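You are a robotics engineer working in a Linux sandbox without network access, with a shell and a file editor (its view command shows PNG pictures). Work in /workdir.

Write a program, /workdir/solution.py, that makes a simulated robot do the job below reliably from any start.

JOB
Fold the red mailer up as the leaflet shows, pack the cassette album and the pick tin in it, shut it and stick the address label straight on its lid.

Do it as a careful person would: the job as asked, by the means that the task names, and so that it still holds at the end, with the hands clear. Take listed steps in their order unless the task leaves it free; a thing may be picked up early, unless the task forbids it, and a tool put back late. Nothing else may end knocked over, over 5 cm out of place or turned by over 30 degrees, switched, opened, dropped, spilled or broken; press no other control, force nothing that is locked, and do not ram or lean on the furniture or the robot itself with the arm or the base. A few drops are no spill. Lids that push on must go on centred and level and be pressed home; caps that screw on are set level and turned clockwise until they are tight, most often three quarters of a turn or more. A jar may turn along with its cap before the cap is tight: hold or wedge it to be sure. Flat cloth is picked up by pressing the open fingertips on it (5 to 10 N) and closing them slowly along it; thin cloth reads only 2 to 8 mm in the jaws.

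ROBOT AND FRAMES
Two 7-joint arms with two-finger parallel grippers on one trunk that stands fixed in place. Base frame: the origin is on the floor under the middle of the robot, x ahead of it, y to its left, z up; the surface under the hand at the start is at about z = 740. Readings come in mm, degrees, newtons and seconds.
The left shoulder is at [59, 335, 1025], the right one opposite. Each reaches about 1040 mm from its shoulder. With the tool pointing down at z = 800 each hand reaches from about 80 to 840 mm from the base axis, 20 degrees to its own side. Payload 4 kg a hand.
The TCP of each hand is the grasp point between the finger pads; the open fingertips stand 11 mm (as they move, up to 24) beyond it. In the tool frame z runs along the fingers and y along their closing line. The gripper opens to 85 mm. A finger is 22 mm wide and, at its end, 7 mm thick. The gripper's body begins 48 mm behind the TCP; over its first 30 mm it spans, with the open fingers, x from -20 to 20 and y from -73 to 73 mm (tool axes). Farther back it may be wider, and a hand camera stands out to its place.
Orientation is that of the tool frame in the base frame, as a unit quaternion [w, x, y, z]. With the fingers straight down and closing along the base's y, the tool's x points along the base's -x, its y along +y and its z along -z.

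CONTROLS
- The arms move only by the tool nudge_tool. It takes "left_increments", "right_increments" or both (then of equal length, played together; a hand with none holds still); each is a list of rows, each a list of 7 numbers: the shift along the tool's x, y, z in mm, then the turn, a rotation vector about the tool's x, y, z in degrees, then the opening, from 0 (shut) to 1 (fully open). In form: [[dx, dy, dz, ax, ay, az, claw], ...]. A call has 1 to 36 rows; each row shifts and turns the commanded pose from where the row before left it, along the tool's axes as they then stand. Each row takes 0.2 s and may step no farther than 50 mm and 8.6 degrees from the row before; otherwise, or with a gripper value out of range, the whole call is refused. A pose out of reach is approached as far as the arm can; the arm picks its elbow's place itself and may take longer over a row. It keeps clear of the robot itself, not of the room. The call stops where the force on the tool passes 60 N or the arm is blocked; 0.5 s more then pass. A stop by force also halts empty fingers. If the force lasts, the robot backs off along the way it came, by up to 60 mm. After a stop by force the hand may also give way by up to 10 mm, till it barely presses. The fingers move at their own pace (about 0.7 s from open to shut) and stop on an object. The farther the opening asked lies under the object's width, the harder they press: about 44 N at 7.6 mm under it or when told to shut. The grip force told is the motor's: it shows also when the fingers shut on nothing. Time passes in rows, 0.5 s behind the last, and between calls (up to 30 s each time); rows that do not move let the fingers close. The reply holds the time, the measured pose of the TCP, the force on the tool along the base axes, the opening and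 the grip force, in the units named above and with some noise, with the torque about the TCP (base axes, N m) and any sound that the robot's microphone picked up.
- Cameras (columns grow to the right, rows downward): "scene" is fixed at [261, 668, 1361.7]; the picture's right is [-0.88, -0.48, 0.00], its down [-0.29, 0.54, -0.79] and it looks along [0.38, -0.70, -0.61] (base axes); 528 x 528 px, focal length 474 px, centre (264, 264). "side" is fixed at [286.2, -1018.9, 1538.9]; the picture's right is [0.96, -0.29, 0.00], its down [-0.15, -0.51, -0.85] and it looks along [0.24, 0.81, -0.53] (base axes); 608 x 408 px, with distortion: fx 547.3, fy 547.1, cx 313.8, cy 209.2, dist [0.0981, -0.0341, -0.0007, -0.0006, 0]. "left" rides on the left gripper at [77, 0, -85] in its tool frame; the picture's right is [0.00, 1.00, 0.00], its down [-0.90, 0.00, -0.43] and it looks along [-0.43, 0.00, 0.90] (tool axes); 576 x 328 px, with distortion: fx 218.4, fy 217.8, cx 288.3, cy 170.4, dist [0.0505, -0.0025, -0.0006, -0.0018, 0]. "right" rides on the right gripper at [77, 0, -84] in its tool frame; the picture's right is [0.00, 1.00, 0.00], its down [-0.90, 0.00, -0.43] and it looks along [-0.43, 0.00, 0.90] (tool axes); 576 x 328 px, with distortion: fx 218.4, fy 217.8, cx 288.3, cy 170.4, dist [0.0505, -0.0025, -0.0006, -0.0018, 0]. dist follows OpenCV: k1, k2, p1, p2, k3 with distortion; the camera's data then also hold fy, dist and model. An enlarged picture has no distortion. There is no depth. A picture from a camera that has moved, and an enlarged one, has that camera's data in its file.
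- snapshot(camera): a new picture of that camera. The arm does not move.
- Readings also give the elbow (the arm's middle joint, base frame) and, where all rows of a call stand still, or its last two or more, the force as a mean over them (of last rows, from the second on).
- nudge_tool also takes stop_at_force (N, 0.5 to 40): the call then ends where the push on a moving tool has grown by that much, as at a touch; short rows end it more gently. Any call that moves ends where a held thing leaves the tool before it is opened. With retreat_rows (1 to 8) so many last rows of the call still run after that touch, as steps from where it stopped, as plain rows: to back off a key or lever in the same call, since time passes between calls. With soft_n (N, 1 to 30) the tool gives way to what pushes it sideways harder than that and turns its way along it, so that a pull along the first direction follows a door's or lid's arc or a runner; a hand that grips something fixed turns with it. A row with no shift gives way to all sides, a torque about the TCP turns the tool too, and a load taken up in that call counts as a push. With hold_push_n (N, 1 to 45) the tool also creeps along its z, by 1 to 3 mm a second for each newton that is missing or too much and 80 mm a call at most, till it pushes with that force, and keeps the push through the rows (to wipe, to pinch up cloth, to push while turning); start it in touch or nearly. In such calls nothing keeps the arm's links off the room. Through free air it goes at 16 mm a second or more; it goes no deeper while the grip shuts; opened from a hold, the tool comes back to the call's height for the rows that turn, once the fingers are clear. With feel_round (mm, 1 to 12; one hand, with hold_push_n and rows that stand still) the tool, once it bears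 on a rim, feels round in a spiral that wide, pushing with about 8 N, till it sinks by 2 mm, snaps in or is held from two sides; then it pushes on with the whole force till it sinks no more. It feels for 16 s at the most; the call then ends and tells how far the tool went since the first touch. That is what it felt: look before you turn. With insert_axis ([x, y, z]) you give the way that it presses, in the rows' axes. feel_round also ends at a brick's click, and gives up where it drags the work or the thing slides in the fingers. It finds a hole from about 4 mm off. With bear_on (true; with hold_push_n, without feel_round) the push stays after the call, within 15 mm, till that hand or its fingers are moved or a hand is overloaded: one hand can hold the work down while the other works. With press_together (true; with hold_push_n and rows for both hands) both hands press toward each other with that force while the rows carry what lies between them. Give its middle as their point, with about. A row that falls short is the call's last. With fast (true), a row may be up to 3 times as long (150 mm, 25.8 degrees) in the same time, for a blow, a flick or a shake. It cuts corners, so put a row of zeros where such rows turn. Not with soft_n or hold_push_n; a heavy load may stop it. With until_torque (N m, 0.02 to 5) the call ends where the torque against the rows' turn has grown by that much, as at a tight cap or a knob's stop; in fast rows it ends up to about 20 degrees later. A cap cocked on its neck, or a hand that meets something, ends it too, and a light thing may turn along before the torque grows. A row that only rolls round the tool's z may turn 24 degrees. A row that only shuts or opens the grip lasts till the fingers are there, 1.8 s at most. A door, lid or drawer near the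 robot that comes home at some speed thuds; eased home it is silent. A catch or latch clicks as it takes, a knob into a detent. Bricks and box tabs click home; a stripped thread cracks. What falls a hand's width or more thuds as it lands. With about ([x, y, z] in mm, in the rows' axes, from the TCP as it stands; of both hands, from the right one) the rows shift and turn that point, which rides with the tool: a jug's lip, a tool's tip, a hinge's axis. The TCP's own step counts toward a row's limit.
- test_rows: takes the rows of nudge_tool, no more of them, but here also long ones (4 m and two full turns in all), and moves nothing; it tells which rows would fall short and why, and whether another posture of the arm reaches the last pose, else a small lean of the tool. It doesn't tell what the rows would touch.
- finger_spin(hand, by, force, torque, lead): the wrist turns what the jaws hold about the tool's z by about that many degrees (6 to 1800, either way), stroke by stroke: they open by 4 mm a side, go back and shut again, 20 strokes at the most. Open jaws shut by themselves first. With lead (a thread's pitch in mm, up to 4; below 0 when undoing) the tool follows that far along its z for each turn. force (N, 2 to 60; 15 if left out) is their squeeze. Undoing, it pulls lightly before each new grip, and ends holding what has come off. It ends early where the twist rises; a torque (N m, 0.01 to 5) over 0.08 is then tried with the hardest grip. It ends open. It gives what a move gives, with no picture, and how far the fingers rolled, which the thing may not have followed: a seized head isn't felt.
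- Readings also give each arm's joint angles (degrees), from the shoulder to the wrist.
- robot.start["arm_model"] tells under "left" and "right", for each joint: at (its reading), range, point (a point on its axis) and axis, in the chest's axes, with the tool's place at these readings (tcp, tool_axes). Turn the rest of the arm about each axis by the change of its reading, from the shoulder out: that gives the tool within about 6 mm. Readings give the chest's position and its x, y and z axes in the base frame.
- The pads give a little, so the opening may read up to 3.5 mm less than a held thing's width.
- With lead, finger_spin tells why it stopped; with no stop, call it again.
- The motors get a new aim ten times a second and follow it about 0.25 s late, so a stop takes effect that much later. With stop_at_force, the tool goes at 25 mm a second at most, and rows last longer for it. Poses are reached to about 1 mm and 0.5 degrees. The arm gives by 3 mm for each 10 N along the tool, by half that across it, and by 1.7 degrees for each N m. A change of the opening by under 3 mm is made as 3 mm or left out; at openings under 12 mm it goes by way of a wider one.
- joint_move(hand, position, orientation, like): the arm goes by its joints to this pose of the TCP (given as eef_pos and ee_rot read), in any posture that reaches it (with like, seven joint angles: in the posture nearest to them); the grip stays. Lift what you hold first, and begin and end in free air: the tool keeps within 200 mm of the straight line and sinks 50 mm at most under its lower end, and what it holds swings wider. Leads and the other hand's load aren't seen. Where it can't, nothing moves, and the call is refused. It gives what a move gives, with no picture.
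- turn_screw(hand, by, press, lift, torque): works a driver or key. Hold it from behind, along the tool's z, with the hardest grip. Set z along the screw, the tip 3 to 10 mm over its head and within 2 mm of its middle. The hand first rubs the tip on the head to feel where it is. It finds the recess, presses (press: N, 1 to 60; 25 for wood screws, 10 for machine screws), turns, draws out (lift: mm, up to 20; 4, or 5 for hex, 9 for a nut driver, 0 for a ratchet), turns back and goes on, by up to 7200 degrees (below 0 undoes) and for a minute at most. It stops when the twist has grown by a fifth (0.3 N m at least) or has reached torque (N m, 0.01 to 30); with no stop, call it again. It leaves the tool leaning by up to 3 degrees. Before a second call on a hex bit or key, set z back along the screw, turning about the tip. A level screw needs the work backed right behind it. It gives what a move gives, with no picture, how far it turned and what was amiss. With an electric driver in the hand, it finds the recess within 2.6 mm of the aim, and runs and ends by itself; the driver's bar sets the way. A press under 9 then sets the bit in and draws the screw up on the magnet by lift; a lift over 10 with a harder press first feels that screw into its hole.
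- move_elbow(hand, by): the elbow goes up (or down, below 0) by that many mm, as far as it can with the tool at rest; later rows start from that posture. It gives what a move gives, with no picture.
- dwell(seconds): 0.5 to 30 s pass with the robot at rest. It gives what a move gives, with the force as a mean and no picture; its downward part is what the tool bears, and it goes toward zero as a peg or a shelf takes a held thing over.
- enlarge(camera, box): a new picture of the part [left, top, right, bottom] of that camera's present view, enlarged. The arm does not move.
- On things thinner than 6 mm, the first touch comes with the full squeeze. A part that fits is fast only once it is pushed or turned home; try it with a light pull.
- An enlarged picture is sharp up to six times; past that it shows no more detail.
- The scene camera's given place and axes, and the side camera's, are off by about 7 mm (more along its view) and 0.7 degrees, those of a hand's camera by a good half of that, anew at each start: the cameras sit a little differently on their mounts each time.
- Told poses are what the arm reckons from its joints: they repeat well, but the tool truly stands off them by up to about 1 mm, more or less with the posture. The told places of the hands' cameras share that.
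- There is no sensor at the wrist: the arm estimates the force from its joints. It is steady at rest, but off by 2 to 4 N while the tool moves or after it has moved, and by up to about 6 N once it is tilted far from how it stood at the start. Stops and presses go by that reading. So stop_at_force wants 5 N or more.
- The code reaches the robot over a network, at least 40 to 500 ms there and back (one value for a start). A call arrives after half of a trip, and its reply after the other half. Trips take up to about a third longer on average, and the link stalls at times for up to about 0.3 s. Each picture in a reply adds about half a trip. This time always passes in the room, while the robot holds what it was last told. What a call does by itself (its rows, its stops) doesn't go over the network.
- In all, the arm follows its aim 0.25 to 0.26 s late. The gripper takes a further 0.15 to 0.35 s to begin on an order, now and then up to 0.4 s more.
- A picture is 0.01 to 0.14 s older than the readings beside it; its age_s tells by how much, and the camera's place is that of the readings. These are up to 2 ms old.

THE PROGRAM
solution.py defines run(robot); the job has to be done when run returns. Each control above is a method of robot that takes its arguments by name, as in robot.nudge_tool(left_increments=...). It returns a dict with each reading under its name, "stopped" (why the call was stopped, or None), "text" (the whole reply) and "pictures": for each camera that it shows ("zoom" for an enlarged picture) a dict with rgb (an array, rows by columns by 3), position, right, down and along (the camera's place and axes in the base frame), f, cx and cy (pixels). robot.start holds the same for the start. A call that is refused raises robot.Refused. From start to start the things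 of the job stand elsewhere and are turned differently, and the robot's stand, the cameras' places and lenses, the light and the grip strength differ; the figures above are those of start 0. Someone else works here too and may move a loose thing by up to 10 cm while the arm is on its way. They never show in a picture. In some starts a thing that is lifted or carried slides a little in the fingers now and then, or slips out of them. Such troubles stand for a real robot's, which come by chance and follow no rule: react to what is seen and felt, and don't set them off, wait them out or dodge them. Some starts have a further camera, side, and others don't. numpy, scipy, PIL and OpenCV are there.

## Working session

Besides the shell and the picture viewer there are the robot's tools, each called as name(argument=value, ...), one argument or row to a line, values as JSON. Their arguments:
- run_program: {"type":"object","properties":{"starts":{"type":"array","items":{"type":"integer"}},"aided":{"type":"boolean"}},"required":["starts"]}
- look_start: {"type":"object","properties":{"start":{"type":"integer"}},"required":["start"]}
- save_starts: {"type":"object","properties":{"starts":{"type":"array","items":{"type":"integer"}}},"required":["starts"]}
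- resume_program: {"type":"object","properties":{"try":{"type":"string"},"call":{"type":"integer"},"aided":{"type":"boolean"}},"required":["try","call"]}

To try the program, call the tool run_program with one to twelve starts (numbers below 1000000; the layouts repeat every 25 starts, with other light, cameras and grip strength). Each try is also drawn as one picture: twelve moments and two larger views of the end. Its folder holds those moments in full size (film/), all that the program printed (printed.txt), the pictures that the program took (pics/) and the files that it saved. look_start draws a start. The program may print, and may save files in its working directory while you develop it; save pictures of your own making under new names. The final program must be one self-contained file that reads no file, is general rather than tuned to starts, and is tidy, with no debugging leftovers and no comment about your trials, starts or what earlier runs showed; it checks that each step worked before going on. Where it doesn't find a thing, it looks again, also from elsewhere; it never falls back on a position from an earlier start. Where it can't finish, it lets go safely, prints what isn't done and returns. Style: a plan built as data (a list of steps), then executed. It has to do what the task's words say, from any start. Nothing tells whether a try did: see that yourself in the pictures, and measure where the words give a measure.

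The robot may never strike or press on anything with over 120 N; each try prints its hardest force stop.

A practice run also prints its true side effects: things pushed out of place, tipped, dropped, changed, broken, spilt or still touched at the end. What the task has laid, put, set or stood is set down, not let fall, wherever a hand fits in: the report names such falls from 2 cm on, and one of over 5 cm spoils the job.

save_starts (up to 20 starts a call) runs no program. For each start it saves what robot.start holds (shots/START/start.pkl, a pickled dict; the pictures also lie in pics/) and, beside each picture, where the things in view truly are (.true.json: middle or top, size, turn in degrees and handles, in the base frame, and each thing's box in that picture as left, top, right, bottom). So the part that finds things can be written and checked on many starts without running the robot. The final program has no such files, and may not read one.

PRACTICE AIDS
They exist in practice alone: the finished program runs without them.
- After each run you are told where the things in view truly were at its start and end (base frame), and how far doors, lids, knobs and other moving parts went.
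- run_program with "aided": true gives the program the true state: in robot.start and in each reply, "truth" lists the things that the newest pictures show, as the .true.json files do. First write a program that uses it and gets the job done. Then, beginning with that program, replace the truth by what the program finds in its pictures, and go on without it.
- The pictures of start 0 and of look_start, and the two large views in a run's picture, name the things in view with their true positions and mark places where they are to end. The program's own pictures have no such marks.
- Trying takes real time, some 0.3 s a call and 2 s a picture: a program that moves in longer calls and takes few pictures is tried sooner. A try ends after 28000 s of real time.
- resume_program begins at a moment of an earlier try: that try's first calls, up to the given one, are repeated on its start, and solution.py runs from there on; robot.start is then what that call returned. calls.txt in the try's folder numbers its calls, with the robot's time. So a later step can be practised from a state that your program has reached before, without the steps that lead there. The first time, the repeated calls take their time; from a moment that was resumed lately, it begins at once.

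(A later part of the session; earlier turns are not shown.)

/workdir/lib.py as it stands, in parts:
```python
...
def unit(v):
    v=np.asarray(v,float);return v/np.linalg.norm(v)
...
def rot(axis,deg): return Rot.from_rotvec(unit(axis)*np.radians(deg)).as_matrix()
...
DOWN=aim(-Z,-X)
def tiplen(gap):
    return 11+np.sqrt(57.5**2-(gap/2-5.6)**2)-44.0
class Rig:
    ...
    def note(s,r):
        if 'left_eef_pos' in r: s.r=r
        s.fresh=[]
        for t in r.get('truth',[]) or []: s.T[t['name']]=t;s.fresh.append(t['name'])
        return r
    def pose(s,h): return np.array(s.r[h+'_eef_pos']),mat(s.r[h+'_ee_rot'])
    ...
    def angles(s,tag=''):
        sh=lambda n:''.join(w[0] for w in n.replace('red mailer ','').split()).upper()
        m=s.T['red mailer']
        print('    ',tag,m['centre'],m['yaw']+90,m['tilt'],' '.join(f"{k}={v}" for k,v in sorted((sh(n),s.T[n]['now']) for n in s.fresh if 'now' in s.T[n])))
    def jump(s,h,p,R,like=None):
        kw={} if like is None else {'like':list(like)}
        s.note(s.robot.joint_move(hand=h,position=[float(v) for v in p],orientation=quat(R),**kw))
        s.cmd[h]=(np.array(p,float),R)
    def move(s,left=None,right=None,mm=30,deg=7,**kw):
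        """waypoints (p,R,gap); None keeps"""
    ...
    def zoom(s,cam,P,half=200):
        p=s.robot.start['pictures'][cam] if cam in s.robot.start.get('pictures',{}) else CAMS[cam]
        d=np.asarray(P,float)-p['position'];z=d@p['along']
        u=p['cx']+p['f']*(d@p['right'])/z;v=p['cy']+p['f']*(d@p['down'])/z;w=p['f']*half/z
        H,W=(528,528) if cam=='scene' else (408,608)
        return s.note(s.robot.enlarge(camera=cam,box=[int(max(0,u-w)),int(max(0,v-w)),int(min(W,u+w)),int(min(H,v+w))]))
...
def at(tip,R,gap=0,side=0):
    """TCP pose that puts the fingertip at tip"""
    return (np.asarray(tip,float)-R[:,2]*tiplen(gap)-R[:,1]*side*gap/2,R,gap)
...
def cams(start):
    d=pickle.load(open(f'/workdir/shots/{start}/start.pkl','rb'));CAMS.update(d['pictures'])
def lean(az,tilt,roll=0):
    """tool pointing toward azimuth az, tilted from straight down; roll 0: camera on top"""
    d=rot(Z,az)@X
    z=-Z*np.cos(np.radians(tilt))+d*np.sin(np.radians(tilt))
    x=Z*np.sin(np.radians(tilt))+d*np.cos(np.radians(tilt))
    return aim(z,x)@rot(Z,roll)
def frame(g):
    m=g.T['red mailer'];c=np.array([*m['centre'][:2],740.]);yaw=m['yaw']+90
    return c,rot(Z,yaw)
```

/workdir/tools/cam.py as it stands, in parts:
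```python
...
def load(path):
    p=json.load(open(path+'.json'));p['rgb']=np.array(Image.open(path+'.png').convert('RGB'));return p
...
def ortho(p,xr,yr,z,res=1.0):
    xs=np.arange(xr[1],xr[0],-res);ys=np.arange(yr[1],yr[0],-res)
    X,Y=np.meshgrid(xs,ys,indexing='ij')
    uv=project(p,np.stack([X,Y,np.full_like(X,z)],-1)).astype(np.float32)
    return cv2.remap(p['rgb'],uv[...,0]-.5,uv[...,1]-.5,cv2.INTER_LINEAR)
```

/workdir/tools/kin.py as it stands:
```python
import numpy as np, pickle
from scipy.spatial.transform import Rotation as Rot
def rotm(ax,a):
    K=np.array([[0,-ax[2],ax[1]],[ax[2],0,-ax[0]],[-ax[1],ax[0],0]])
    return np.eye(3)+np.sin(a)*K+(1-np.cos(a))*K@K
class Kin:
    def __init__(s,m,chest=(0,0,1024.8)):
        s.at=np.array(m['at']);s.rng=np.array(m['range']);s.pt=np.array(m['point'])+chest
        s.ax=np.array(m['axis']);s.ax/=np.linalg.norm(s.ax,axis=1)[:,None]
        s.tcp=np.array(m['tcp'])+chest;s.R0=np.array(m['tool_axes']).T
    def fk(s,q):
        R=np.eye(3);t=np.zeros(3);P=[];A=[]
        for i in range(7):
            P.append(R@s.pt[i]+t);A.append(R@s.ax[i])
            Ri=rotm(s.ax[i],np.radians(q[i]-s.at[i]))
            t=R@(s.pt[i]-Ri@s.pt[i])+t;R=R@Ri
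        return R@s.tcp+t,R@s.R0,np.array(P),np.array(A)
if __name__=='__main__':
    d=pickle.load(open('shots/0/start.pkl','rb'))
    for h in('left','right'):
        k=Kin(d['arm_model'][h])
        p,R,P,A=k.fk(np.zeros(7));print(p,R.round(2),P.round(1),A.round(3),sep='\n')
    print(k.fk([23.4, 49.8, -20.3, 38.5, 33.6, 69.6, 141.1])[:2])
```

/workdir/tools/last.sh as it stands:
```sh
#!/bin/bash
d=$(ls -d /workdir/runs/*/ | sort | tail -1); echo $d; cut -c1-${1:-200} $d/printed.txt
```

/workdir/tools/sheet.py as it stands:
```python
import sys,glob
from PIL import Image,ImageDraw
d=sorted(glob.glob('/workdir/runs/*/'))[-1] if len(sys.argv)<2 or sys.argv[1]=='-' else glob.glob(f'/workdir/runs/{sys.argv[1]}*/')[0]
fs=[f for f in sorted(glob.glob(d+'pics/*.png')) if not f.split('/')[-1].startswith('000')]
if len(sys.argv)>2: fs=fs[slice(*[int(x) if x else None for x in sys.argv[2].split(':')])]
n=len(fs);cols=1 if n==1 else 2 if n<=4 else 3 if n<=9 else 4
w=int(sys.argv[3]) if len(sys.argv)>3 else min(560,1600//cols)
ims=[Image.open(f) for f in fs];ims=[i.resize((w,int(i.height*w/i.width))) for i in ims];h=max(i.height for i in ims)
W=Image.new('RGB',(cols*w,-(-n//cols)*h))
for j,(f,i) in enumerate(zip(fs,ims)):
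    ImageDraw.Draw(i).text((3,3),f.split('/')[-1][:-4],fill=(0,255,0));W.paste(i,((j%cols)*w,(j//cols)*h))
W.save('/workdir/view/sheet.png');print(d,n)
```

View /workdir/view/sheet.png

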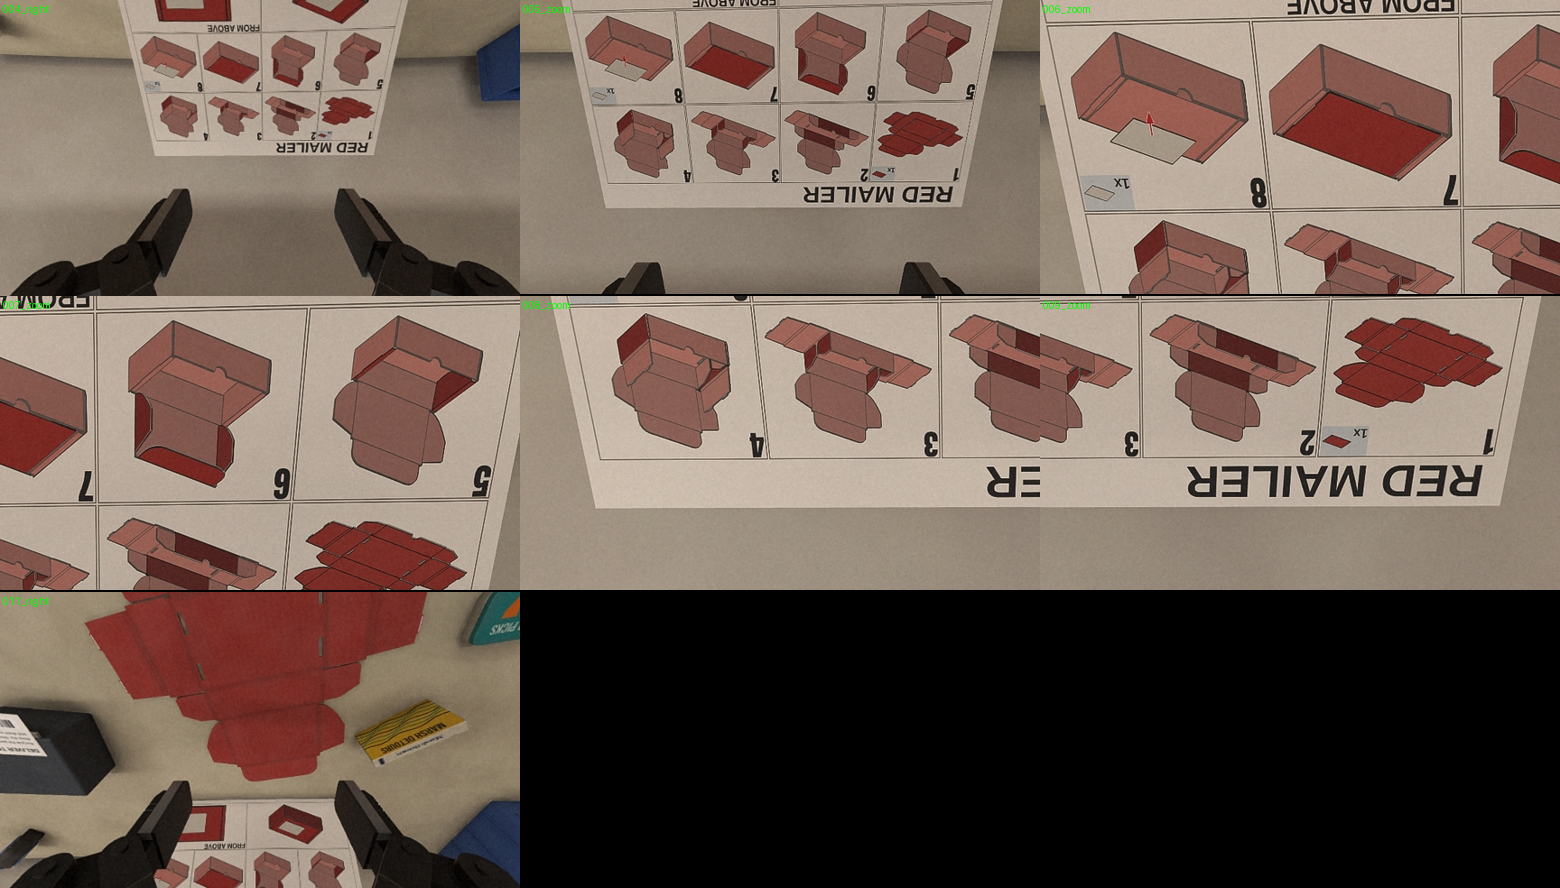

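View /workdir/view/leaf.png

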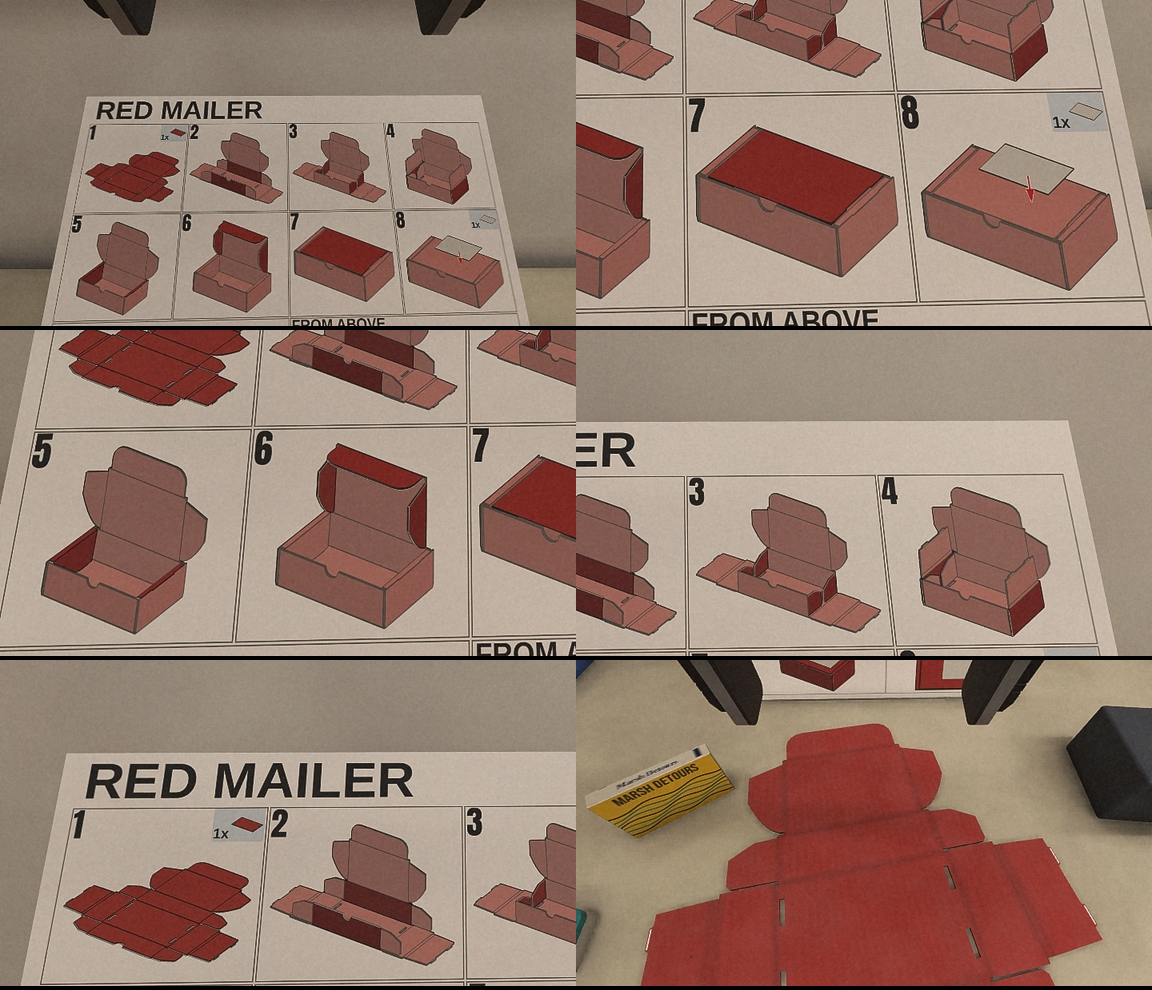

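View /workdir/view/grip.png

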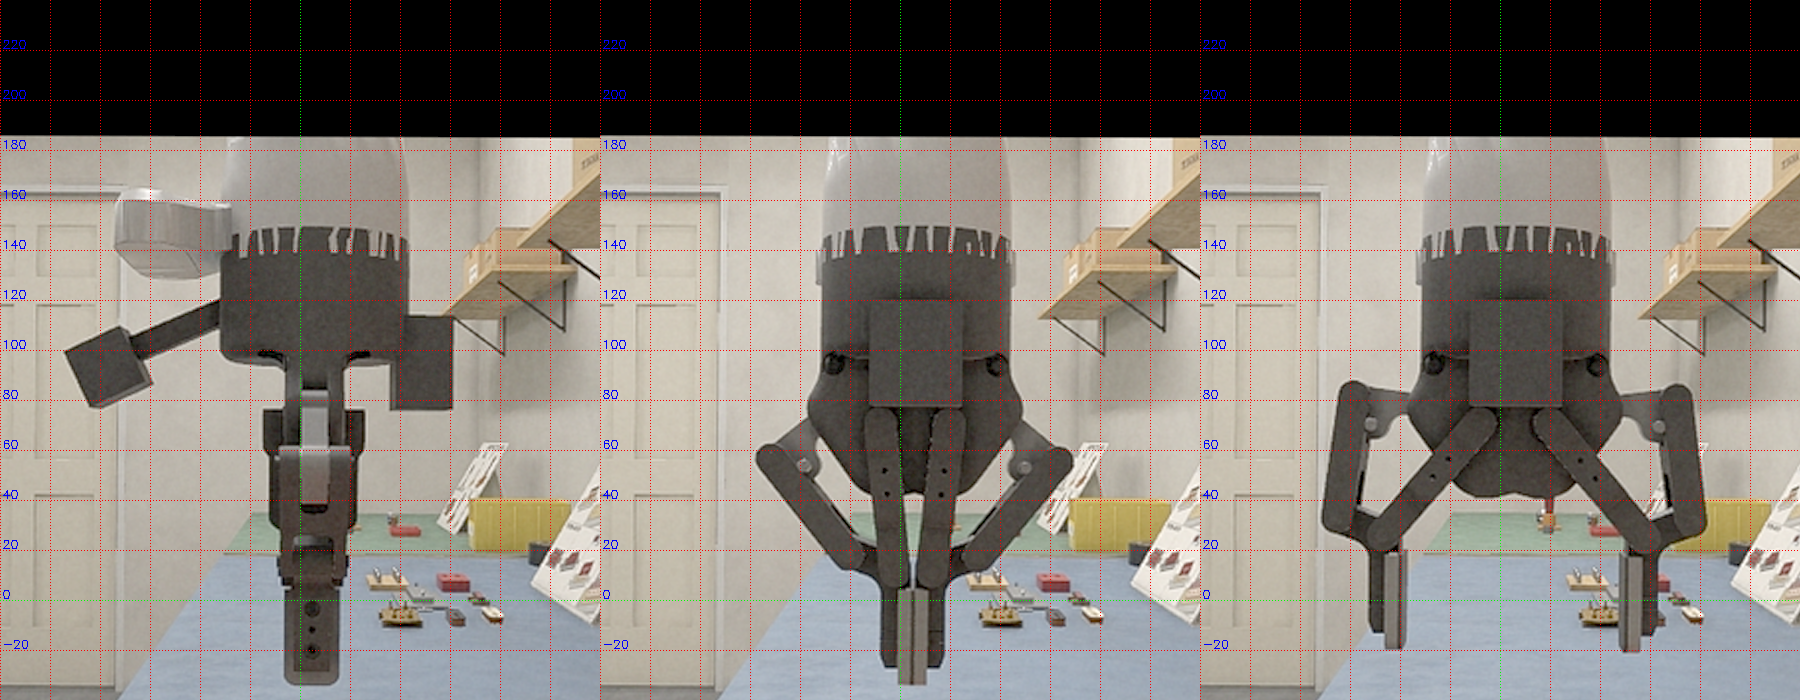

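```bash
cd /workdir && tools/last.sh 210 | tail -32; cat tools/summ.py; python3 tools/sheet.py 017 0:3 500
```

```text
    l [521.5  44.  763.3] err [ 3.  -2.3  8.5] ang 0.8 F [-0.6  1.9 24.5] gap 0.0 q [-19  66 -54 102  38  22 135]
    r [426.9 -59.8 790.2] err [-2.2 -0.7 -0.2] ang 0.2 F [-5.1 -2.7 -3.4] gap 0.0 q [ 80  51  19 133 -62 -39 -12]
      [513.0, -1.0, 741.0] 4.0 0 BW=0.0 FW=76.9 L=-0.0 LBE=0.1 LFE=0.0 LIW=-0.0 LOW=0.0 LWT=-0.0 RFE=0.1 ROW=0.1 RWT=-0.0
[54.9] off stop=None
    r [407.3 -60.4 736.6] err [-0.6 -0.5 -0.7] ang 0.2 F [-1.8 -2.6  0.5] gap 0.0 q [ 81  61  15 132 -61 -44 -22]
     off [513.0, -1.0, 741.0] 4.0 0 BW=0.0 FW=37.8 L=-0.0 LBE=0.1 LFE=0.0 LIW=-0.0 LOW=0.0 LWT=-0.0 RFE=0.1 ROW=0.1 RWT=-0.0
[58.7] arc 110 stop=None
    r [439.7 -58.9 791.6] err [-1.5 -0.2  0.5] ang 0.1 F [-5.4 -2.5 -1.7] gap 0.0 q [ 79  51  20 132 -61 -38 -11]
      [513.0, -1.0, 741.0] 4.0 0 BW=0.0 FW=93.4 LBE=0.1 LFE=0.0 LIW=-0.0 LOW=0.0 LWT=-0.0 RFE=0.1 RIW=-0.0 ROW=0.1 RWT=-0.0
[62.8] off stop=None
    r [407.3 -60.4 736.7] err [-0.6 -0.5 -0.6] ang 0.2 F [-0.1 -2.3  0.8] gap 0.0 q [ 81  61  15 132 -61 -44 -22]
     off [513.0, -1.0, 741.0] 4.0 0 BW=0.0 FW=48.0 L=-0.0 LBE=0.1 LFE=0.0 LIW=-0.0 LOW=0.0 LWT=-0.0 RFE=0.1 ROW=0.1 RWT=-0.0
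[67.0] arc 130 stop=None
    r [450.9 -57.5 789.5] err [-1.9  0.8  1.9] ang 0.3 F [-5.  -1.2  2.3] gap 0.0 q [ 78  52  20 131 -59 -38 -12]
      [513.0, -1.0, 741.0] 4.0 0 BW=0.0 FW=108.3 LBE=0.1 LFE=0.0 LIW=-0.0 LOW=0.0 LWT=-0.0 RFE=0.1 RIW=-0.0 ROW=0.1 RWT=-0.0
[71.0] off stop=None
    r [407.3 -60.7 736.7] err [-0.6 -0.8 -0.6] ang 0.2 F [-1.3 -2.8  1.4] gap 0.0 q [ 82  61  15 132 -61 -44 -22]
     off [513.0, -1.0, 741.0] 4.0 0 BW=0.0 FW=55.3 L=-0.0 LBE=0.1 LFE=0.0 LIW=-0.0 LOW=0.0 LWT=-0.0 RFE=0.1 ROW=0.1 RWT=-0.0
[75.7] arc 150 stop=None
    r [462.5 -57.6 783.1] err [0.  0.4 2.8] ang 0.5 F [-3.6 -2.8  3.9] gap 0.0 q [ 76  53  20 130 -57 -39 -12]
      [513.0, -1.0, 741.0] 4.0 0 BW=0.0 FW=126.4 LBE=0.1 LFE=0.0 LIW=-0.0 LOW=0.0 LWT=-0.0 RFE=0.1 RIW=-0.0 ROW=0.1 RWT=-0.0
[80.1] off stop=None
    r [407.4 -60.7 736.7] err [-0.5 -0.8 -0.6] ang 0.1 F [-0.5 -1.6  0.7] gap 0.0 q [ 82  61  15 132 -61 -44 -22]
     off [513.0, -1.0, 741.0] 4.0 0 BW=0.0 FW=65.1 L=-0.0 LBE=0.1 LFE=0.0 LIW=-0.0 LOW=0.0 LWT=-0.0 RFE=0.1 ROW=0.1 RWT=-0.0
[85.1] arc 170 stop=None
    r [466.1 -57.9 778.4] err [-3.  -0.2  8.2] ang 0.5 F [-10.8  -3.   20.3] gap 0.0 q [ 75  54  20 129 -56 -39 -13]
      [513.0, -1.0, 741.0] 4.0 0 BW=0.0 FW=139.2 LBE=0.1 LFE=-8.1 LIW=-0.0 LOW=0.0 LWT=-0.0 RFE=-8.1 RIW=-0.0 ROW=0.0 RWT=-0.0
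[90.4] off stop=None
    l [521.9  43.8 763.2] err [ 3.4 -2.5  8.4] ang 0.9 F [ 0.1  1.8 24.4] gap 0.0 q [-19  66 -54 102  38  22 135]
    r [407.7 -59.7 736.6] err [-0.2  0.2 -0.7] ang 0.2 F [-1.4 -1.9  1.5] gap 0.0 q [ 82  61  15 132 -61 -44 -22]
     off [514.0, -1.0, 741.0] 4.0 0 BW=0.0 FW=75.2 L=-0.0 LBE=0.1 LFE=-0.6 LIW=-0.0 LOW=0.0 LWT=-0.0 RFE=-0.6 ROW=0.0 RWT=-0.0
      [514.0, -1.0, 741.0] 4.0 0 BW=0.0 FW=75.2 L=-0.0 LBE=0.1 LFE=-0.6 LIW=-0.0 LOW=0.0 LWT=-0.0 RFE=-0.6 ROW=0.0 RWT=-0.0
import json,glob,pickle,numpy as np
from PIL import Image
ims=[]
for s in range(25):
    T={}
    for f in glob.glob(f'shots/{s}/pics/*.true.json'):
        for t in json.load(open(f))['things']: T[t['name']]=t
    d=pickle.load(open(f'shots/{s}/start.pkl','rb'))
    print('==',s,list(d['pictures']), d['left_eef_pos'],d['right_eef_pos'],d['chest position'],d['pictures']['scene']['position'])
    for n,t in T.items():
        if 'moves' in t or 'inside' in n: continue
        print('   ',n,t.get('centre',t.get('top')),t['size'],t['yaw'])
    ims.append(d['pictures']['scene']['rgb'])
print([i.shape for i in ims])
for k in range(3):
    W=Image.new('RGB',(3*528,3*528))
    for j,i in enumerate(ims[k*9:k*9+9]):
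        W.paste(Image.fromarray(i).resize((528,528)),((j%3)*528,(j//3)*528))
    W.save(f'view/scenes{k}.png')
/workdir/runs/017_start22/ 3
```

View /workdir/view/sheet.png

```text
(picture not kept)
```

```bash
cd /workdir && cat > tools/geo.py <<'EOF'
import numpy as np, json, glob, pickle
from scipy.spatial.transform import Rotation as Rot
def R(ax,deg): return Rot.from_rotvec(np.array(ax,float)*np.radians(deg)).as_matrix()
def mir(p): return [(u,-v) for u,v in p]
EARF=[(-56,85),(-56,129.5),(-60.5,133.5),(-86,133.5),(-100,109),(-102,85)]
EARB=[(57,85),(57,129.5),(61.5,133.5),(87.5,133.5),(101.5,109),(103,85)]
WING=[(106,77),(112,93),(128,109),(151,117),(188,117),(201,77)]
OUT=[(-55.5,88.5),(-55.5,139.5),(55.5,139.5),(55.5,88.5)]
TOP=[(-51.5,139.5),(-51.5,146),(51.5,146),(51.5,139.5)]
INN=[(-51.5,146),(-47.5,193),(-38,193),(-37,196),(-19,196),(-18,193),(18,193),(19,196),(37,196),(38,193),(47.5,193),(51.5,146)]
# name: parent, pivot(u,v), axis, polygon
PAN={'B':(None,None,None,[(-54,-88),(54,-88),(54,88),(-54,88)]),
'FW':('B',(-54,0),(0,1,0),[(-54,-85),(-104,-85),(-104,85),(-54,85)]),
'BW':('B',(54,0),(0,-1,0),[(54,-85),(105,-85),(105,85),(54,85)]),
'L':('BW',(105,0),(0,-1,0),[(105,-76),(209,-76),(209,76),(105,76)]),
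'TF':('L',(209,0),(0,-1,0),[(209,-70.5),(235,-70.5),(247,-65),(253,-52),(253,52),(247,65),(235,70.5),(209,70.5)])}
for s,n,f in((1,'L',lambda p:p),(-1,'R',mir)):
    ax=(s,0,0)
    PAN[n+'FE']=('FW',(0,s*85),ax,f(EARF));PAN[n+'BE']=('BW',(0,s*85),ax,f(EARB));PAN[n+'LW']=('L',(0,s*77),ax,f(WING))
    PAN[n+'OW']=('B',(0,s*88.5),ax,f(OUT));PAN[n+'WT']=(n+'OW',(0,s*139.5),ax,f(TOP));PAN[n+'IW']=(n+'WT',(0,s*146),ax,f(INN))
def frames(ang):
    F={'B':(np.eye(3),np.zeros(3))}
    for n,(p,pv,ax,_) in PAN.items():
        if p is None: continue
        Rp,tp=F[p];Ri=R(ax,ang.get(n,0));c=np.array([*pv,1.5])
        F[n]=(Rp@Ri,Rp@(c-Ri@c)+tp)
    return F
def polys(ang):
    F=frames(ang)
    return {n:np.array([[u,v,1.5] for u,v in PAN[n][3]])@F[n][0].T+F[n][1] for n in PAN}
def truth(s):
    T={}
    for f in glob.glob(f'/workdir/shots/{s}/pics/*.true.json'):
        for t in json.load(open(f))['things']: T[t['name']]=t
    return T
def start(s): return pickle.load(open(f'/workdir/shots/{s}/start.pkl','rb'))
EOF
cat > /tmp/maps.py <<'EOF'
import sys;sys.path.insert(0,'/workdir/tools')
from geo import *;from cam import *
import cv2
tiles=[]
for s in range(25):
    T=truth(s);d=start(s)
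    res=3.2
    im=ortho(d['pictures']['side'],(400,1000),(-520,520),740,res).copy()
    im=np.clip(im*(130/im.mean()),0,255).astype(np.uint8)
    px=lambda P:np.stack([(520-P[:,1])/res,(1000-P[:,0])/res],1).round().astype(np.int32)
    m=T['red mailer'];M=R((0,0,1),m['yaw']+90)
    for p in polys({}).values(): cv2.polylines(im,[px(p@M.T+m['centre'])],True,(255,255,255),1)
    for n,t in T.items():
        if 'mailer' in n or 'size' not in t: continue
        a,b=np.array(t['size'][:2])/2;Q=np.array([[a,b,0],[a,-b,0],[-a,-b,0],[-a,b,0]])@R((0,0,1),t['yaw']).T+t['centre']
        cv2.polylines(im,[px(Q)],True,(0,255,0) if 'label' not in n else (0,255,255),1)
    cv2.putText(im,str(s),(3,15),0,.5,(255,255,0),2)
    tiles.append(im)
    print(s,m['centre'][:2],m['yaw']+90,[(n[:9],t['centre'][:2],t['yaw']) for n,t in T.items() if 'mailer' not in n])
W=np.vstack([np.hstack(tiles[i*5:i*5+5]) for i in range(5)])
Image.fromarray(W).save('/workdir/view/maps.png')
EOF
python3 /tmp/maps.py | cut -c1-190 | head -8
```

```text
0 [629.0, 0.0] 11.0 [('cassette ', [771.0, 270.0], -113.0), ('pick tin', [542.0, 293.0], -105.0), ('address l', [583.0, -301.0], -116.0), ('label fee', [631.0, -324.0], -116.0)]
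1 [635.0, 69.0] -2.0 [('cassette ', [701.0, 368.0], -107.0), ('pick tin', [584.0, 322.0], -82.0), ('address l', [583.0, -342.0], -68.0), ('label fee', [632.0, -323.0], -68.0)]
2 [594.0, 12.0] 1.0 [('cassette ', [828.0, 301.0], -86.0), ('pick tin', [553.0, 328.0], -86.0), ('address l', [756.0, -213.0], -101.0)]
3 [609.0, 116.0] -4.0 [('cassette ', [772.0, 279.0], -93.0), ('pick tin', [660.0, 362.0], -70.0), ('address l', [655.0, -332.0], -78.0)]
4 [626.0, 10.0] 11.0 [('cassette ', [750.0, 226.0], -54.0), ('pick tin', [609.0, 302.0], -83.0), ('address l', [727.0, -303.0], -95.0)]
5 [637.0, -169.0] 14.0 [('cassette ', [853.0, 137.0], -51.0), ('pick tin', [598.0, 176.0], -96.0), ('address l', [745.0, -376.0], -109.0), ('label fee', [795.0, -393.0], -109.0)]
6 [622.0, 0.0] -13.0 [('cassette ', [755.0, 170.0], -77.0), ('pick tin', [731.0, 318.0], -82.0), ('address l', [770.0, -359.0], -112.0)]
7 [593.0, 71.0] -2.0 [('cassette ', [747.0, 345.0], -52.0), ('pick tin', [593.0, 347.0], -89.0), ('address l', [722.0, -218.0], -103.0), ('label fee', [774.0, -230.0], -103.0)]
```

View /workdir/view/maps.png

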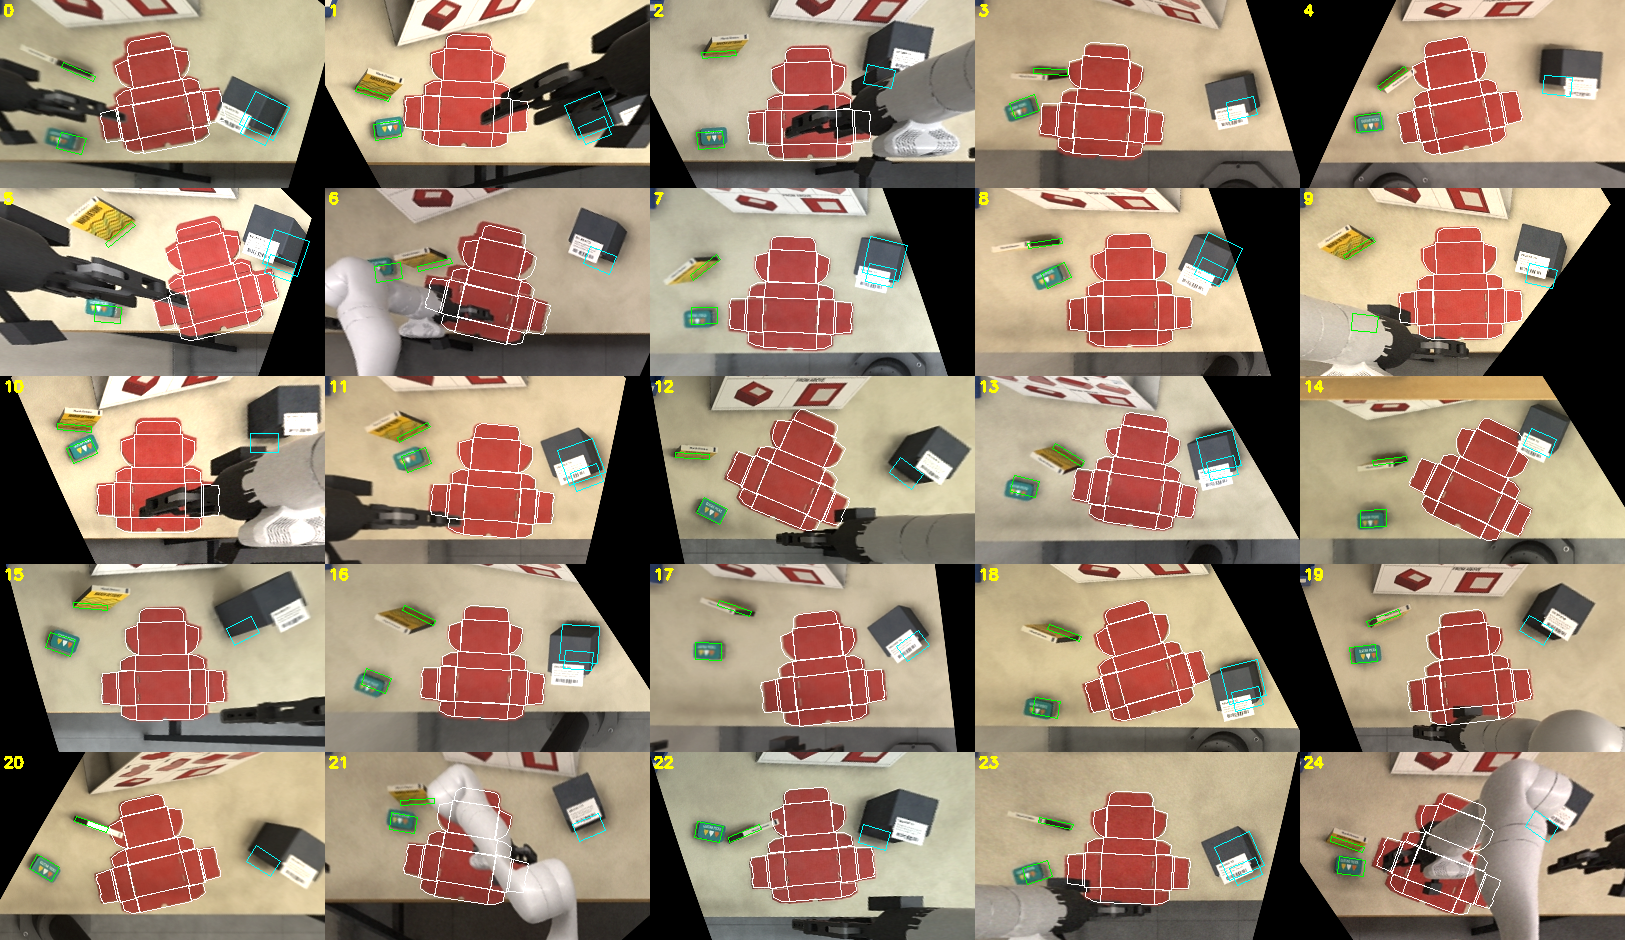

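```bash
cd /workdir && cat > tools/ik.py <<'EOF'
import sys;sys.path[:0]=['/workdir','/workdir/tools']
from lib import *
from kin import Kin
import geo
D=geo.start(22)
K={h:Kin(D['arm_model'][h]) for h in('left','right')}
def ik(h,p,R,q,it=60,ref=None):
    k=K[h];q=np.array(q,float)
    for _ in range(it):
        t,Rt,P,A=k.fk(q)
        e=np.r_[(p-t)/300,Rot.from_matrix(R@Rt.T).as_rotvec()]
        J=np.vstack([np.cross(A,t-P).T/300,A.T])
        Ji=J.T@np.linalg.inv(J@J.T+1e-3*np.eye(6))
        dq=Ji@e
        if ref is not None: dq+=(np.eye(7)-np.linalg.pinv(J)@J)@np.radians(ref-q)*.3
        n=np.abs(dq).max()
        if n>.3: dq*=.3/n
        q=np.clip(q+np.degrees(dq),k.rng[:,0],k.rng[:,1])
        if n<2e-4: break
    t,Rt,P,A=k.fk(q)
    return q,np.linalg.norm(p-t)+np.degrees(Rot.from_matrix(R@Rt.T).magnitude())
def sols(h,p,R,n=30):
    k=K[h];out=[];rng=np.random.default_rng(0)
    for i in range(n):
        q0=rng.uniform(k.rng[:,0],k.rng[:,1])*.6
        q,e=ik(h,p,R,q0,120)
        if e<1: out.append(q)
    return out
if __name__=='__main__':
    for h in K: print(h,K[h].rng.tolist())
    print(D['left_joint angles'],D['right_joint angles'])
    h='right';q0=np.array(D['right_joint angles'])
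    c=np.array([520,0,740.])
    def follow(tag,ps,q):
        p,R=K[h].fk(q)[:2]
        for p1,R1,*_ in ps:
            rv=Rot.from_matrix(R.T@R1).as_rotvec()
            for t in np.linspace(0,1,12)[1:]: q,e=ik(h,p+(p1-p)*t,R@Rot.from_rotvec(rv*t).as_matrix(),q)
            p,R=p1,R1
        P=K[h].fk(q)[2];print(tag,q.round(),'err %.1f'%e,'elbow',P[3].round(),'wrist',P[5].round());return q
    RP=rot(X,35)@DOWN
    q=follow('pin',[at(c+[0,-50,0],RP)],q0)
    follow('front cam down',[at(c+[-120,-50,-30],lean(0,50,180))],q)
    follow('front 25/25',[at(c+[-120,-50,-30],rot(Y,-25)@rot(X,25)@DOWN)],q)
    follow('front 40/20',[at(c+[-120,-50,-30],rot(Y,-40)@rot(X,20)@DOWN)],q)
    follow('wing y',[at(c+[170,-125,0],DOWN)],q)
    follow('wing x',[at(c+[170,-125,0],rot(Z,-90)@DOWN)],q)
    follow('wing x out',[at(c+[170,-125,0],rot(Z,90)@DOWN)],q)
    follow('paddle',[at(c+[170,-100,10],rot(X,50)@DOWN)],q)
    follow('paddle',[at(c+[30,-60,30],rot(X,50)@DOWN)],q)
    follow('ear',[at(c+[-80,-110,15],rot(X,40)@DOWN)],q)
    follow('flap',[at(c+[0,-210,0],DOWN)],q)
    follow('flap x',[at(c+[0,-210,0],rot(Z,-90)@DOWN)],q)
    follow('straddle',[at(c+[0,-85,15],DOWN)],q)
EOF
python3 tools/ik.py
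```

```text
left [[-175.0, 175.0], [-126.0, 126.0], [-175.0, 175.0], [2.0, 145.0], [-175.0, 175.0], [-117.0, 117.0], [-175.0, 175.0]]
right [[-175.0, 175.0], [-126.0, 126.0], [-175.0, 175.0], [2.0, 145.0], [-175.0, 175.0], [-117.0, 117.0], [-175.0, 175.0]]
[-26.4, 29.2, -57.2, 90.5, 25.2, 74.2, 145.5] [-4.7, 18.4, -41.8, 82.4, 12.1, 83.8, 143.0]
pin [-16.  61. -45. 101.  10.  21. 164.] err 0.0 elbow [ 410. -441. 1230.] wrist [ 520. -242. 1013.]
front cam down [ 79.  61.   8. 133. -61. -49. 159.] err 0.0 elbow [ 134.   31. 1228.] wrist [144. -50. 924.]
front 25/25 [ 19.  54. -19. 142.  -4. -47. 163.] err 0.0 elbow [ 381. -227. 1277.] wrist [ 272. -191.  984.]
front 40/20 [ 37.  64. -17. 145. -22. -77. 163.] err 21.5 elbow [ 366. -109. 1211.] wrist [ 205. -155.  945.]
wing y [ 11.  66. -20.  51.  20.  66. 152.] err 0.0 elbow [ 437. -264. 1199.] wrist [ 690. -125. 1074.]
wing x [ 22.  64.  10.  52. -10.  65.  77.] err 0.0 elbow [ 414. -194. 1207.] wrist [ 690. -125. 1074.]
wing x out [ -2.  89. -95.  50.  93.  95. 175.] err 47.4 elbow [ 480. -357. 1040.] wrist [ 689. -125. 1074.]
paddle [-25.  86. -65.  60.  20.  54. 175.] err 0.0 elbow [ 437. -515. 1061.] wrist [ 690. -356.  964.]
paddle [-30.  74. -58.  96.  10.  28. 175.] err 0.0 elbow [ 403. -541. 1148.] wrist [ 550. -316.  984.]
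ear [-33.  61. -51. 119.  12.  14. 170.] err 0.0 elbow [ 364. -535. 1231.] wrist [ 440. -325. 1011.]
flap [  3.  46. -18. 100.  21.  38. 148.] err 0.0 elbow [ 359. -319. 1321.] wrist [ 520. -210. 1074.]
flap x [ 23.  44.  13. 101. -15.  37.  89.] err 0.0 elbow [ 333. -221. 1326.] wrist [ 520. -210. 1074.]
straddle [ 18.  48. -17.  90.  17.  45. 138.] err 0.0 elbow [ 357. -239. 1309.] wrist [ 520.  -85. 1089.]
```

```bash
cd /workdir && cat >> lib.py <<'EOF'
SIDE={'left':1,'right':-1}
def hand(h,out=0,fwd=0,cam=0):
    """cam: 0 toward robot, 90 inward, 180 away"""
    s=SIDE[h]
    return rot(Y,-fwd)@rot(X,-s*out)@rot(Z,s*cam)@DOWN
TIP=np.array([[a*11,b*7,0] for a in(1,-1) for b in(1,-1)]+[[a*8,b*13,-6.5] for a in(1,-1) for b in(1,-1)],float)
def touch(R,p,n):
    n=unit(n);return np.asarray(p,float)-n*max(TIP@R.T@n)
def cs(a): return np.cos(np.radians(a)),np.sin(np.radians(a))
class Job(Rig):
    def look(s):
        s.c,s.M=frame(s)
    def P(s,tip,R,gap=0,side=0):
        return at(s.c+s.M@np.asarray(tip,float),s.M@R,gap,side)
    def go(s,h,pts,R=None,**kw):
        return s.move(**{h:[s.P(p,R) if R is not None else s.P(*p) for p in pts]},**kw)
    def hop(s,h,tip,R,like=None):
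        s.jump(h,*s.P(tip,R)[:2],like=like)
    def tip(s,h):
        p,R=s.pose(h);return s.M.T@(p+R[:,2]*tiplen(s.r[h+'_finger_gap'])-s.c)
    def st(s,tag,h=None,only=None):
        sh=lambda n:''.join(w[0] for w in n.replace('red mailer ','').split()).upper()
        m=s.T['red mailer'];r=s.r
        a=' '.join(f"{k}={v:.0f}" for k,v in sorted((sh(n),s.T[n]['now']) for n in s.fresh if 'now' in s.T[n] and abs(s.T[n]['now'])>.5))
        t=''
        for k in ([h] if isinstance(h,str) else h or []):
            t+=f" {k[0]}{s.tip(k)} F{np.array(r[k+'_ft_force'])} e{np.linalg.norm(s.pose(k)[0]-s.cmd[k][0]):.0f}"
        snd=[l for l in r['text'].split('\n') if 'sound' in l.lower() or 'click' in l.lower() or 'short' in l.lower()]
        print(f"{r['time_s']:.0f} {tag} box{np.array(m['centre']).astype(int).tolist()} {m['yaw']+90:.0f} {m['tilt']} | {a} |{t}",r['stopped'] or '',snd or '')
    def q(s,h): print('   q',h,np.array(s.r[h+'_joint angles']).round().astype(int).tolist())
EOF
cat > solution.py <<'EOF'
import sys;sys.path.insert(0,'/workdir')
from lib import *
def run(robot):
    g=Job(robot);cams(22);g.look()
    RL,RR=hand('left',30),hand('right',30)
    g.move(left=[g.P([5,110,200],RL)],right=[g.P([5,-110,200],RR)],mm=45)
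    g.move(left=[g.P([5,50,15],RL)],right=[g.P([5,-50,15],RR)],mm=45)
    for k in range(3):
        g.look()
        g.move(left=[g.P([5,50,15],RL)],right=[g.P([5,-50,15],RR)])
        zp=touch(RL,[0,0,3],-Z)[2]-6
        g.move(left=[g.P([5,50,zp],RL)],right=[g.P([5,-50,zp],RR)],mm=5);g.st('press',['left','right'])
        g.c=np.array([512,0,740.]);g.M=np.eye(3)
        g.move(left=[g.P([5,50,zp],RL)],right=[g.P([5,-50,zp],RR)],mm=6,deg=1);g.st('drag',['left','right'])
        g.move(left=[g.P([5,50,15],RL)],right=[g.P([5,-50,15],RR)],mm=5)
        if np.linalg.norm(np.array(g.T['red mailer']['centre'][:2])-[512,0])<4: break
    g.look();g.q('left');g.q('right')
    RL=hand('left',35);zp=touch(RL,[0,0,3],-Z)[2]-8
    g.go('right',[[5,-90,120]],RR)
    g.go('left',[[3,25,15]],RL);g.go('left',[[3,25,zp]],RL,mm=4);g.st('pin','left');g.look()
    R=hand('right',0,45,180)
    g.hop('right',[-130,-40,90],R);g.q('right')
    def arc(a,r=33):
        c,s=cs(a);n=np.array([s,0,c])
        return touch(R,np.array([-54,-40,1.5])+r*np.array([-c,0,s])-1.5*n,n)
    g.go('right',[[-130,-40,-30],arc(-20)],R)
    g.go('right',[arc(a) for a in range(-10,131,10)],R,mm=8);g.st('130','right')
    back=[arc(a) for a in range(120,40,-20)]
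    g.go('right',back,R);g.st('off','right')
    for top,wait in((130,0),(130,20),(140,0),(145,0)):
        g.go('right',back[::-1]+[arc(top)],R,mm=8);g.st(f'{top}','right')
        if wait: g.note(robot.dwell(seconds=wait));g.st('held','right')
        g.go('right',back,R);g.st('off','right')
    g.go('right',[[-110,-40,110]],R)
    R=hand('right',-2,0,90)
    g.look()
    g.hop('right',[170,-140,120],R);g.q('right')
    g.go('right',[[170,-135,10]],R);g.go('right',[[170,-135,-.5]],R,mm=3);g.st('table','right')
    g.zoom('scene',g.c+[100,-80,20],130)
    g.go('right',[[170,-125,0]],R,mm=3);g.st('edge','right')
    for lo,hi in((0,20),(20,45),(45,70)):
        pts=[[170,-(77+37*cs(a)[0]+11),38*cs(a)[1]-max(0,a-20)*.25] for a in range(lo+5,hi+1,5)]
        g.go('right',pts,R,mm=4);g.st(f'wing {hi}','right')
    g.zoom('scene',g.c+[100,-80,20],130)
    g.go('right',[[170,-140,25]],R);g.st('off','right')
EOF
```

```text
(no output)
```

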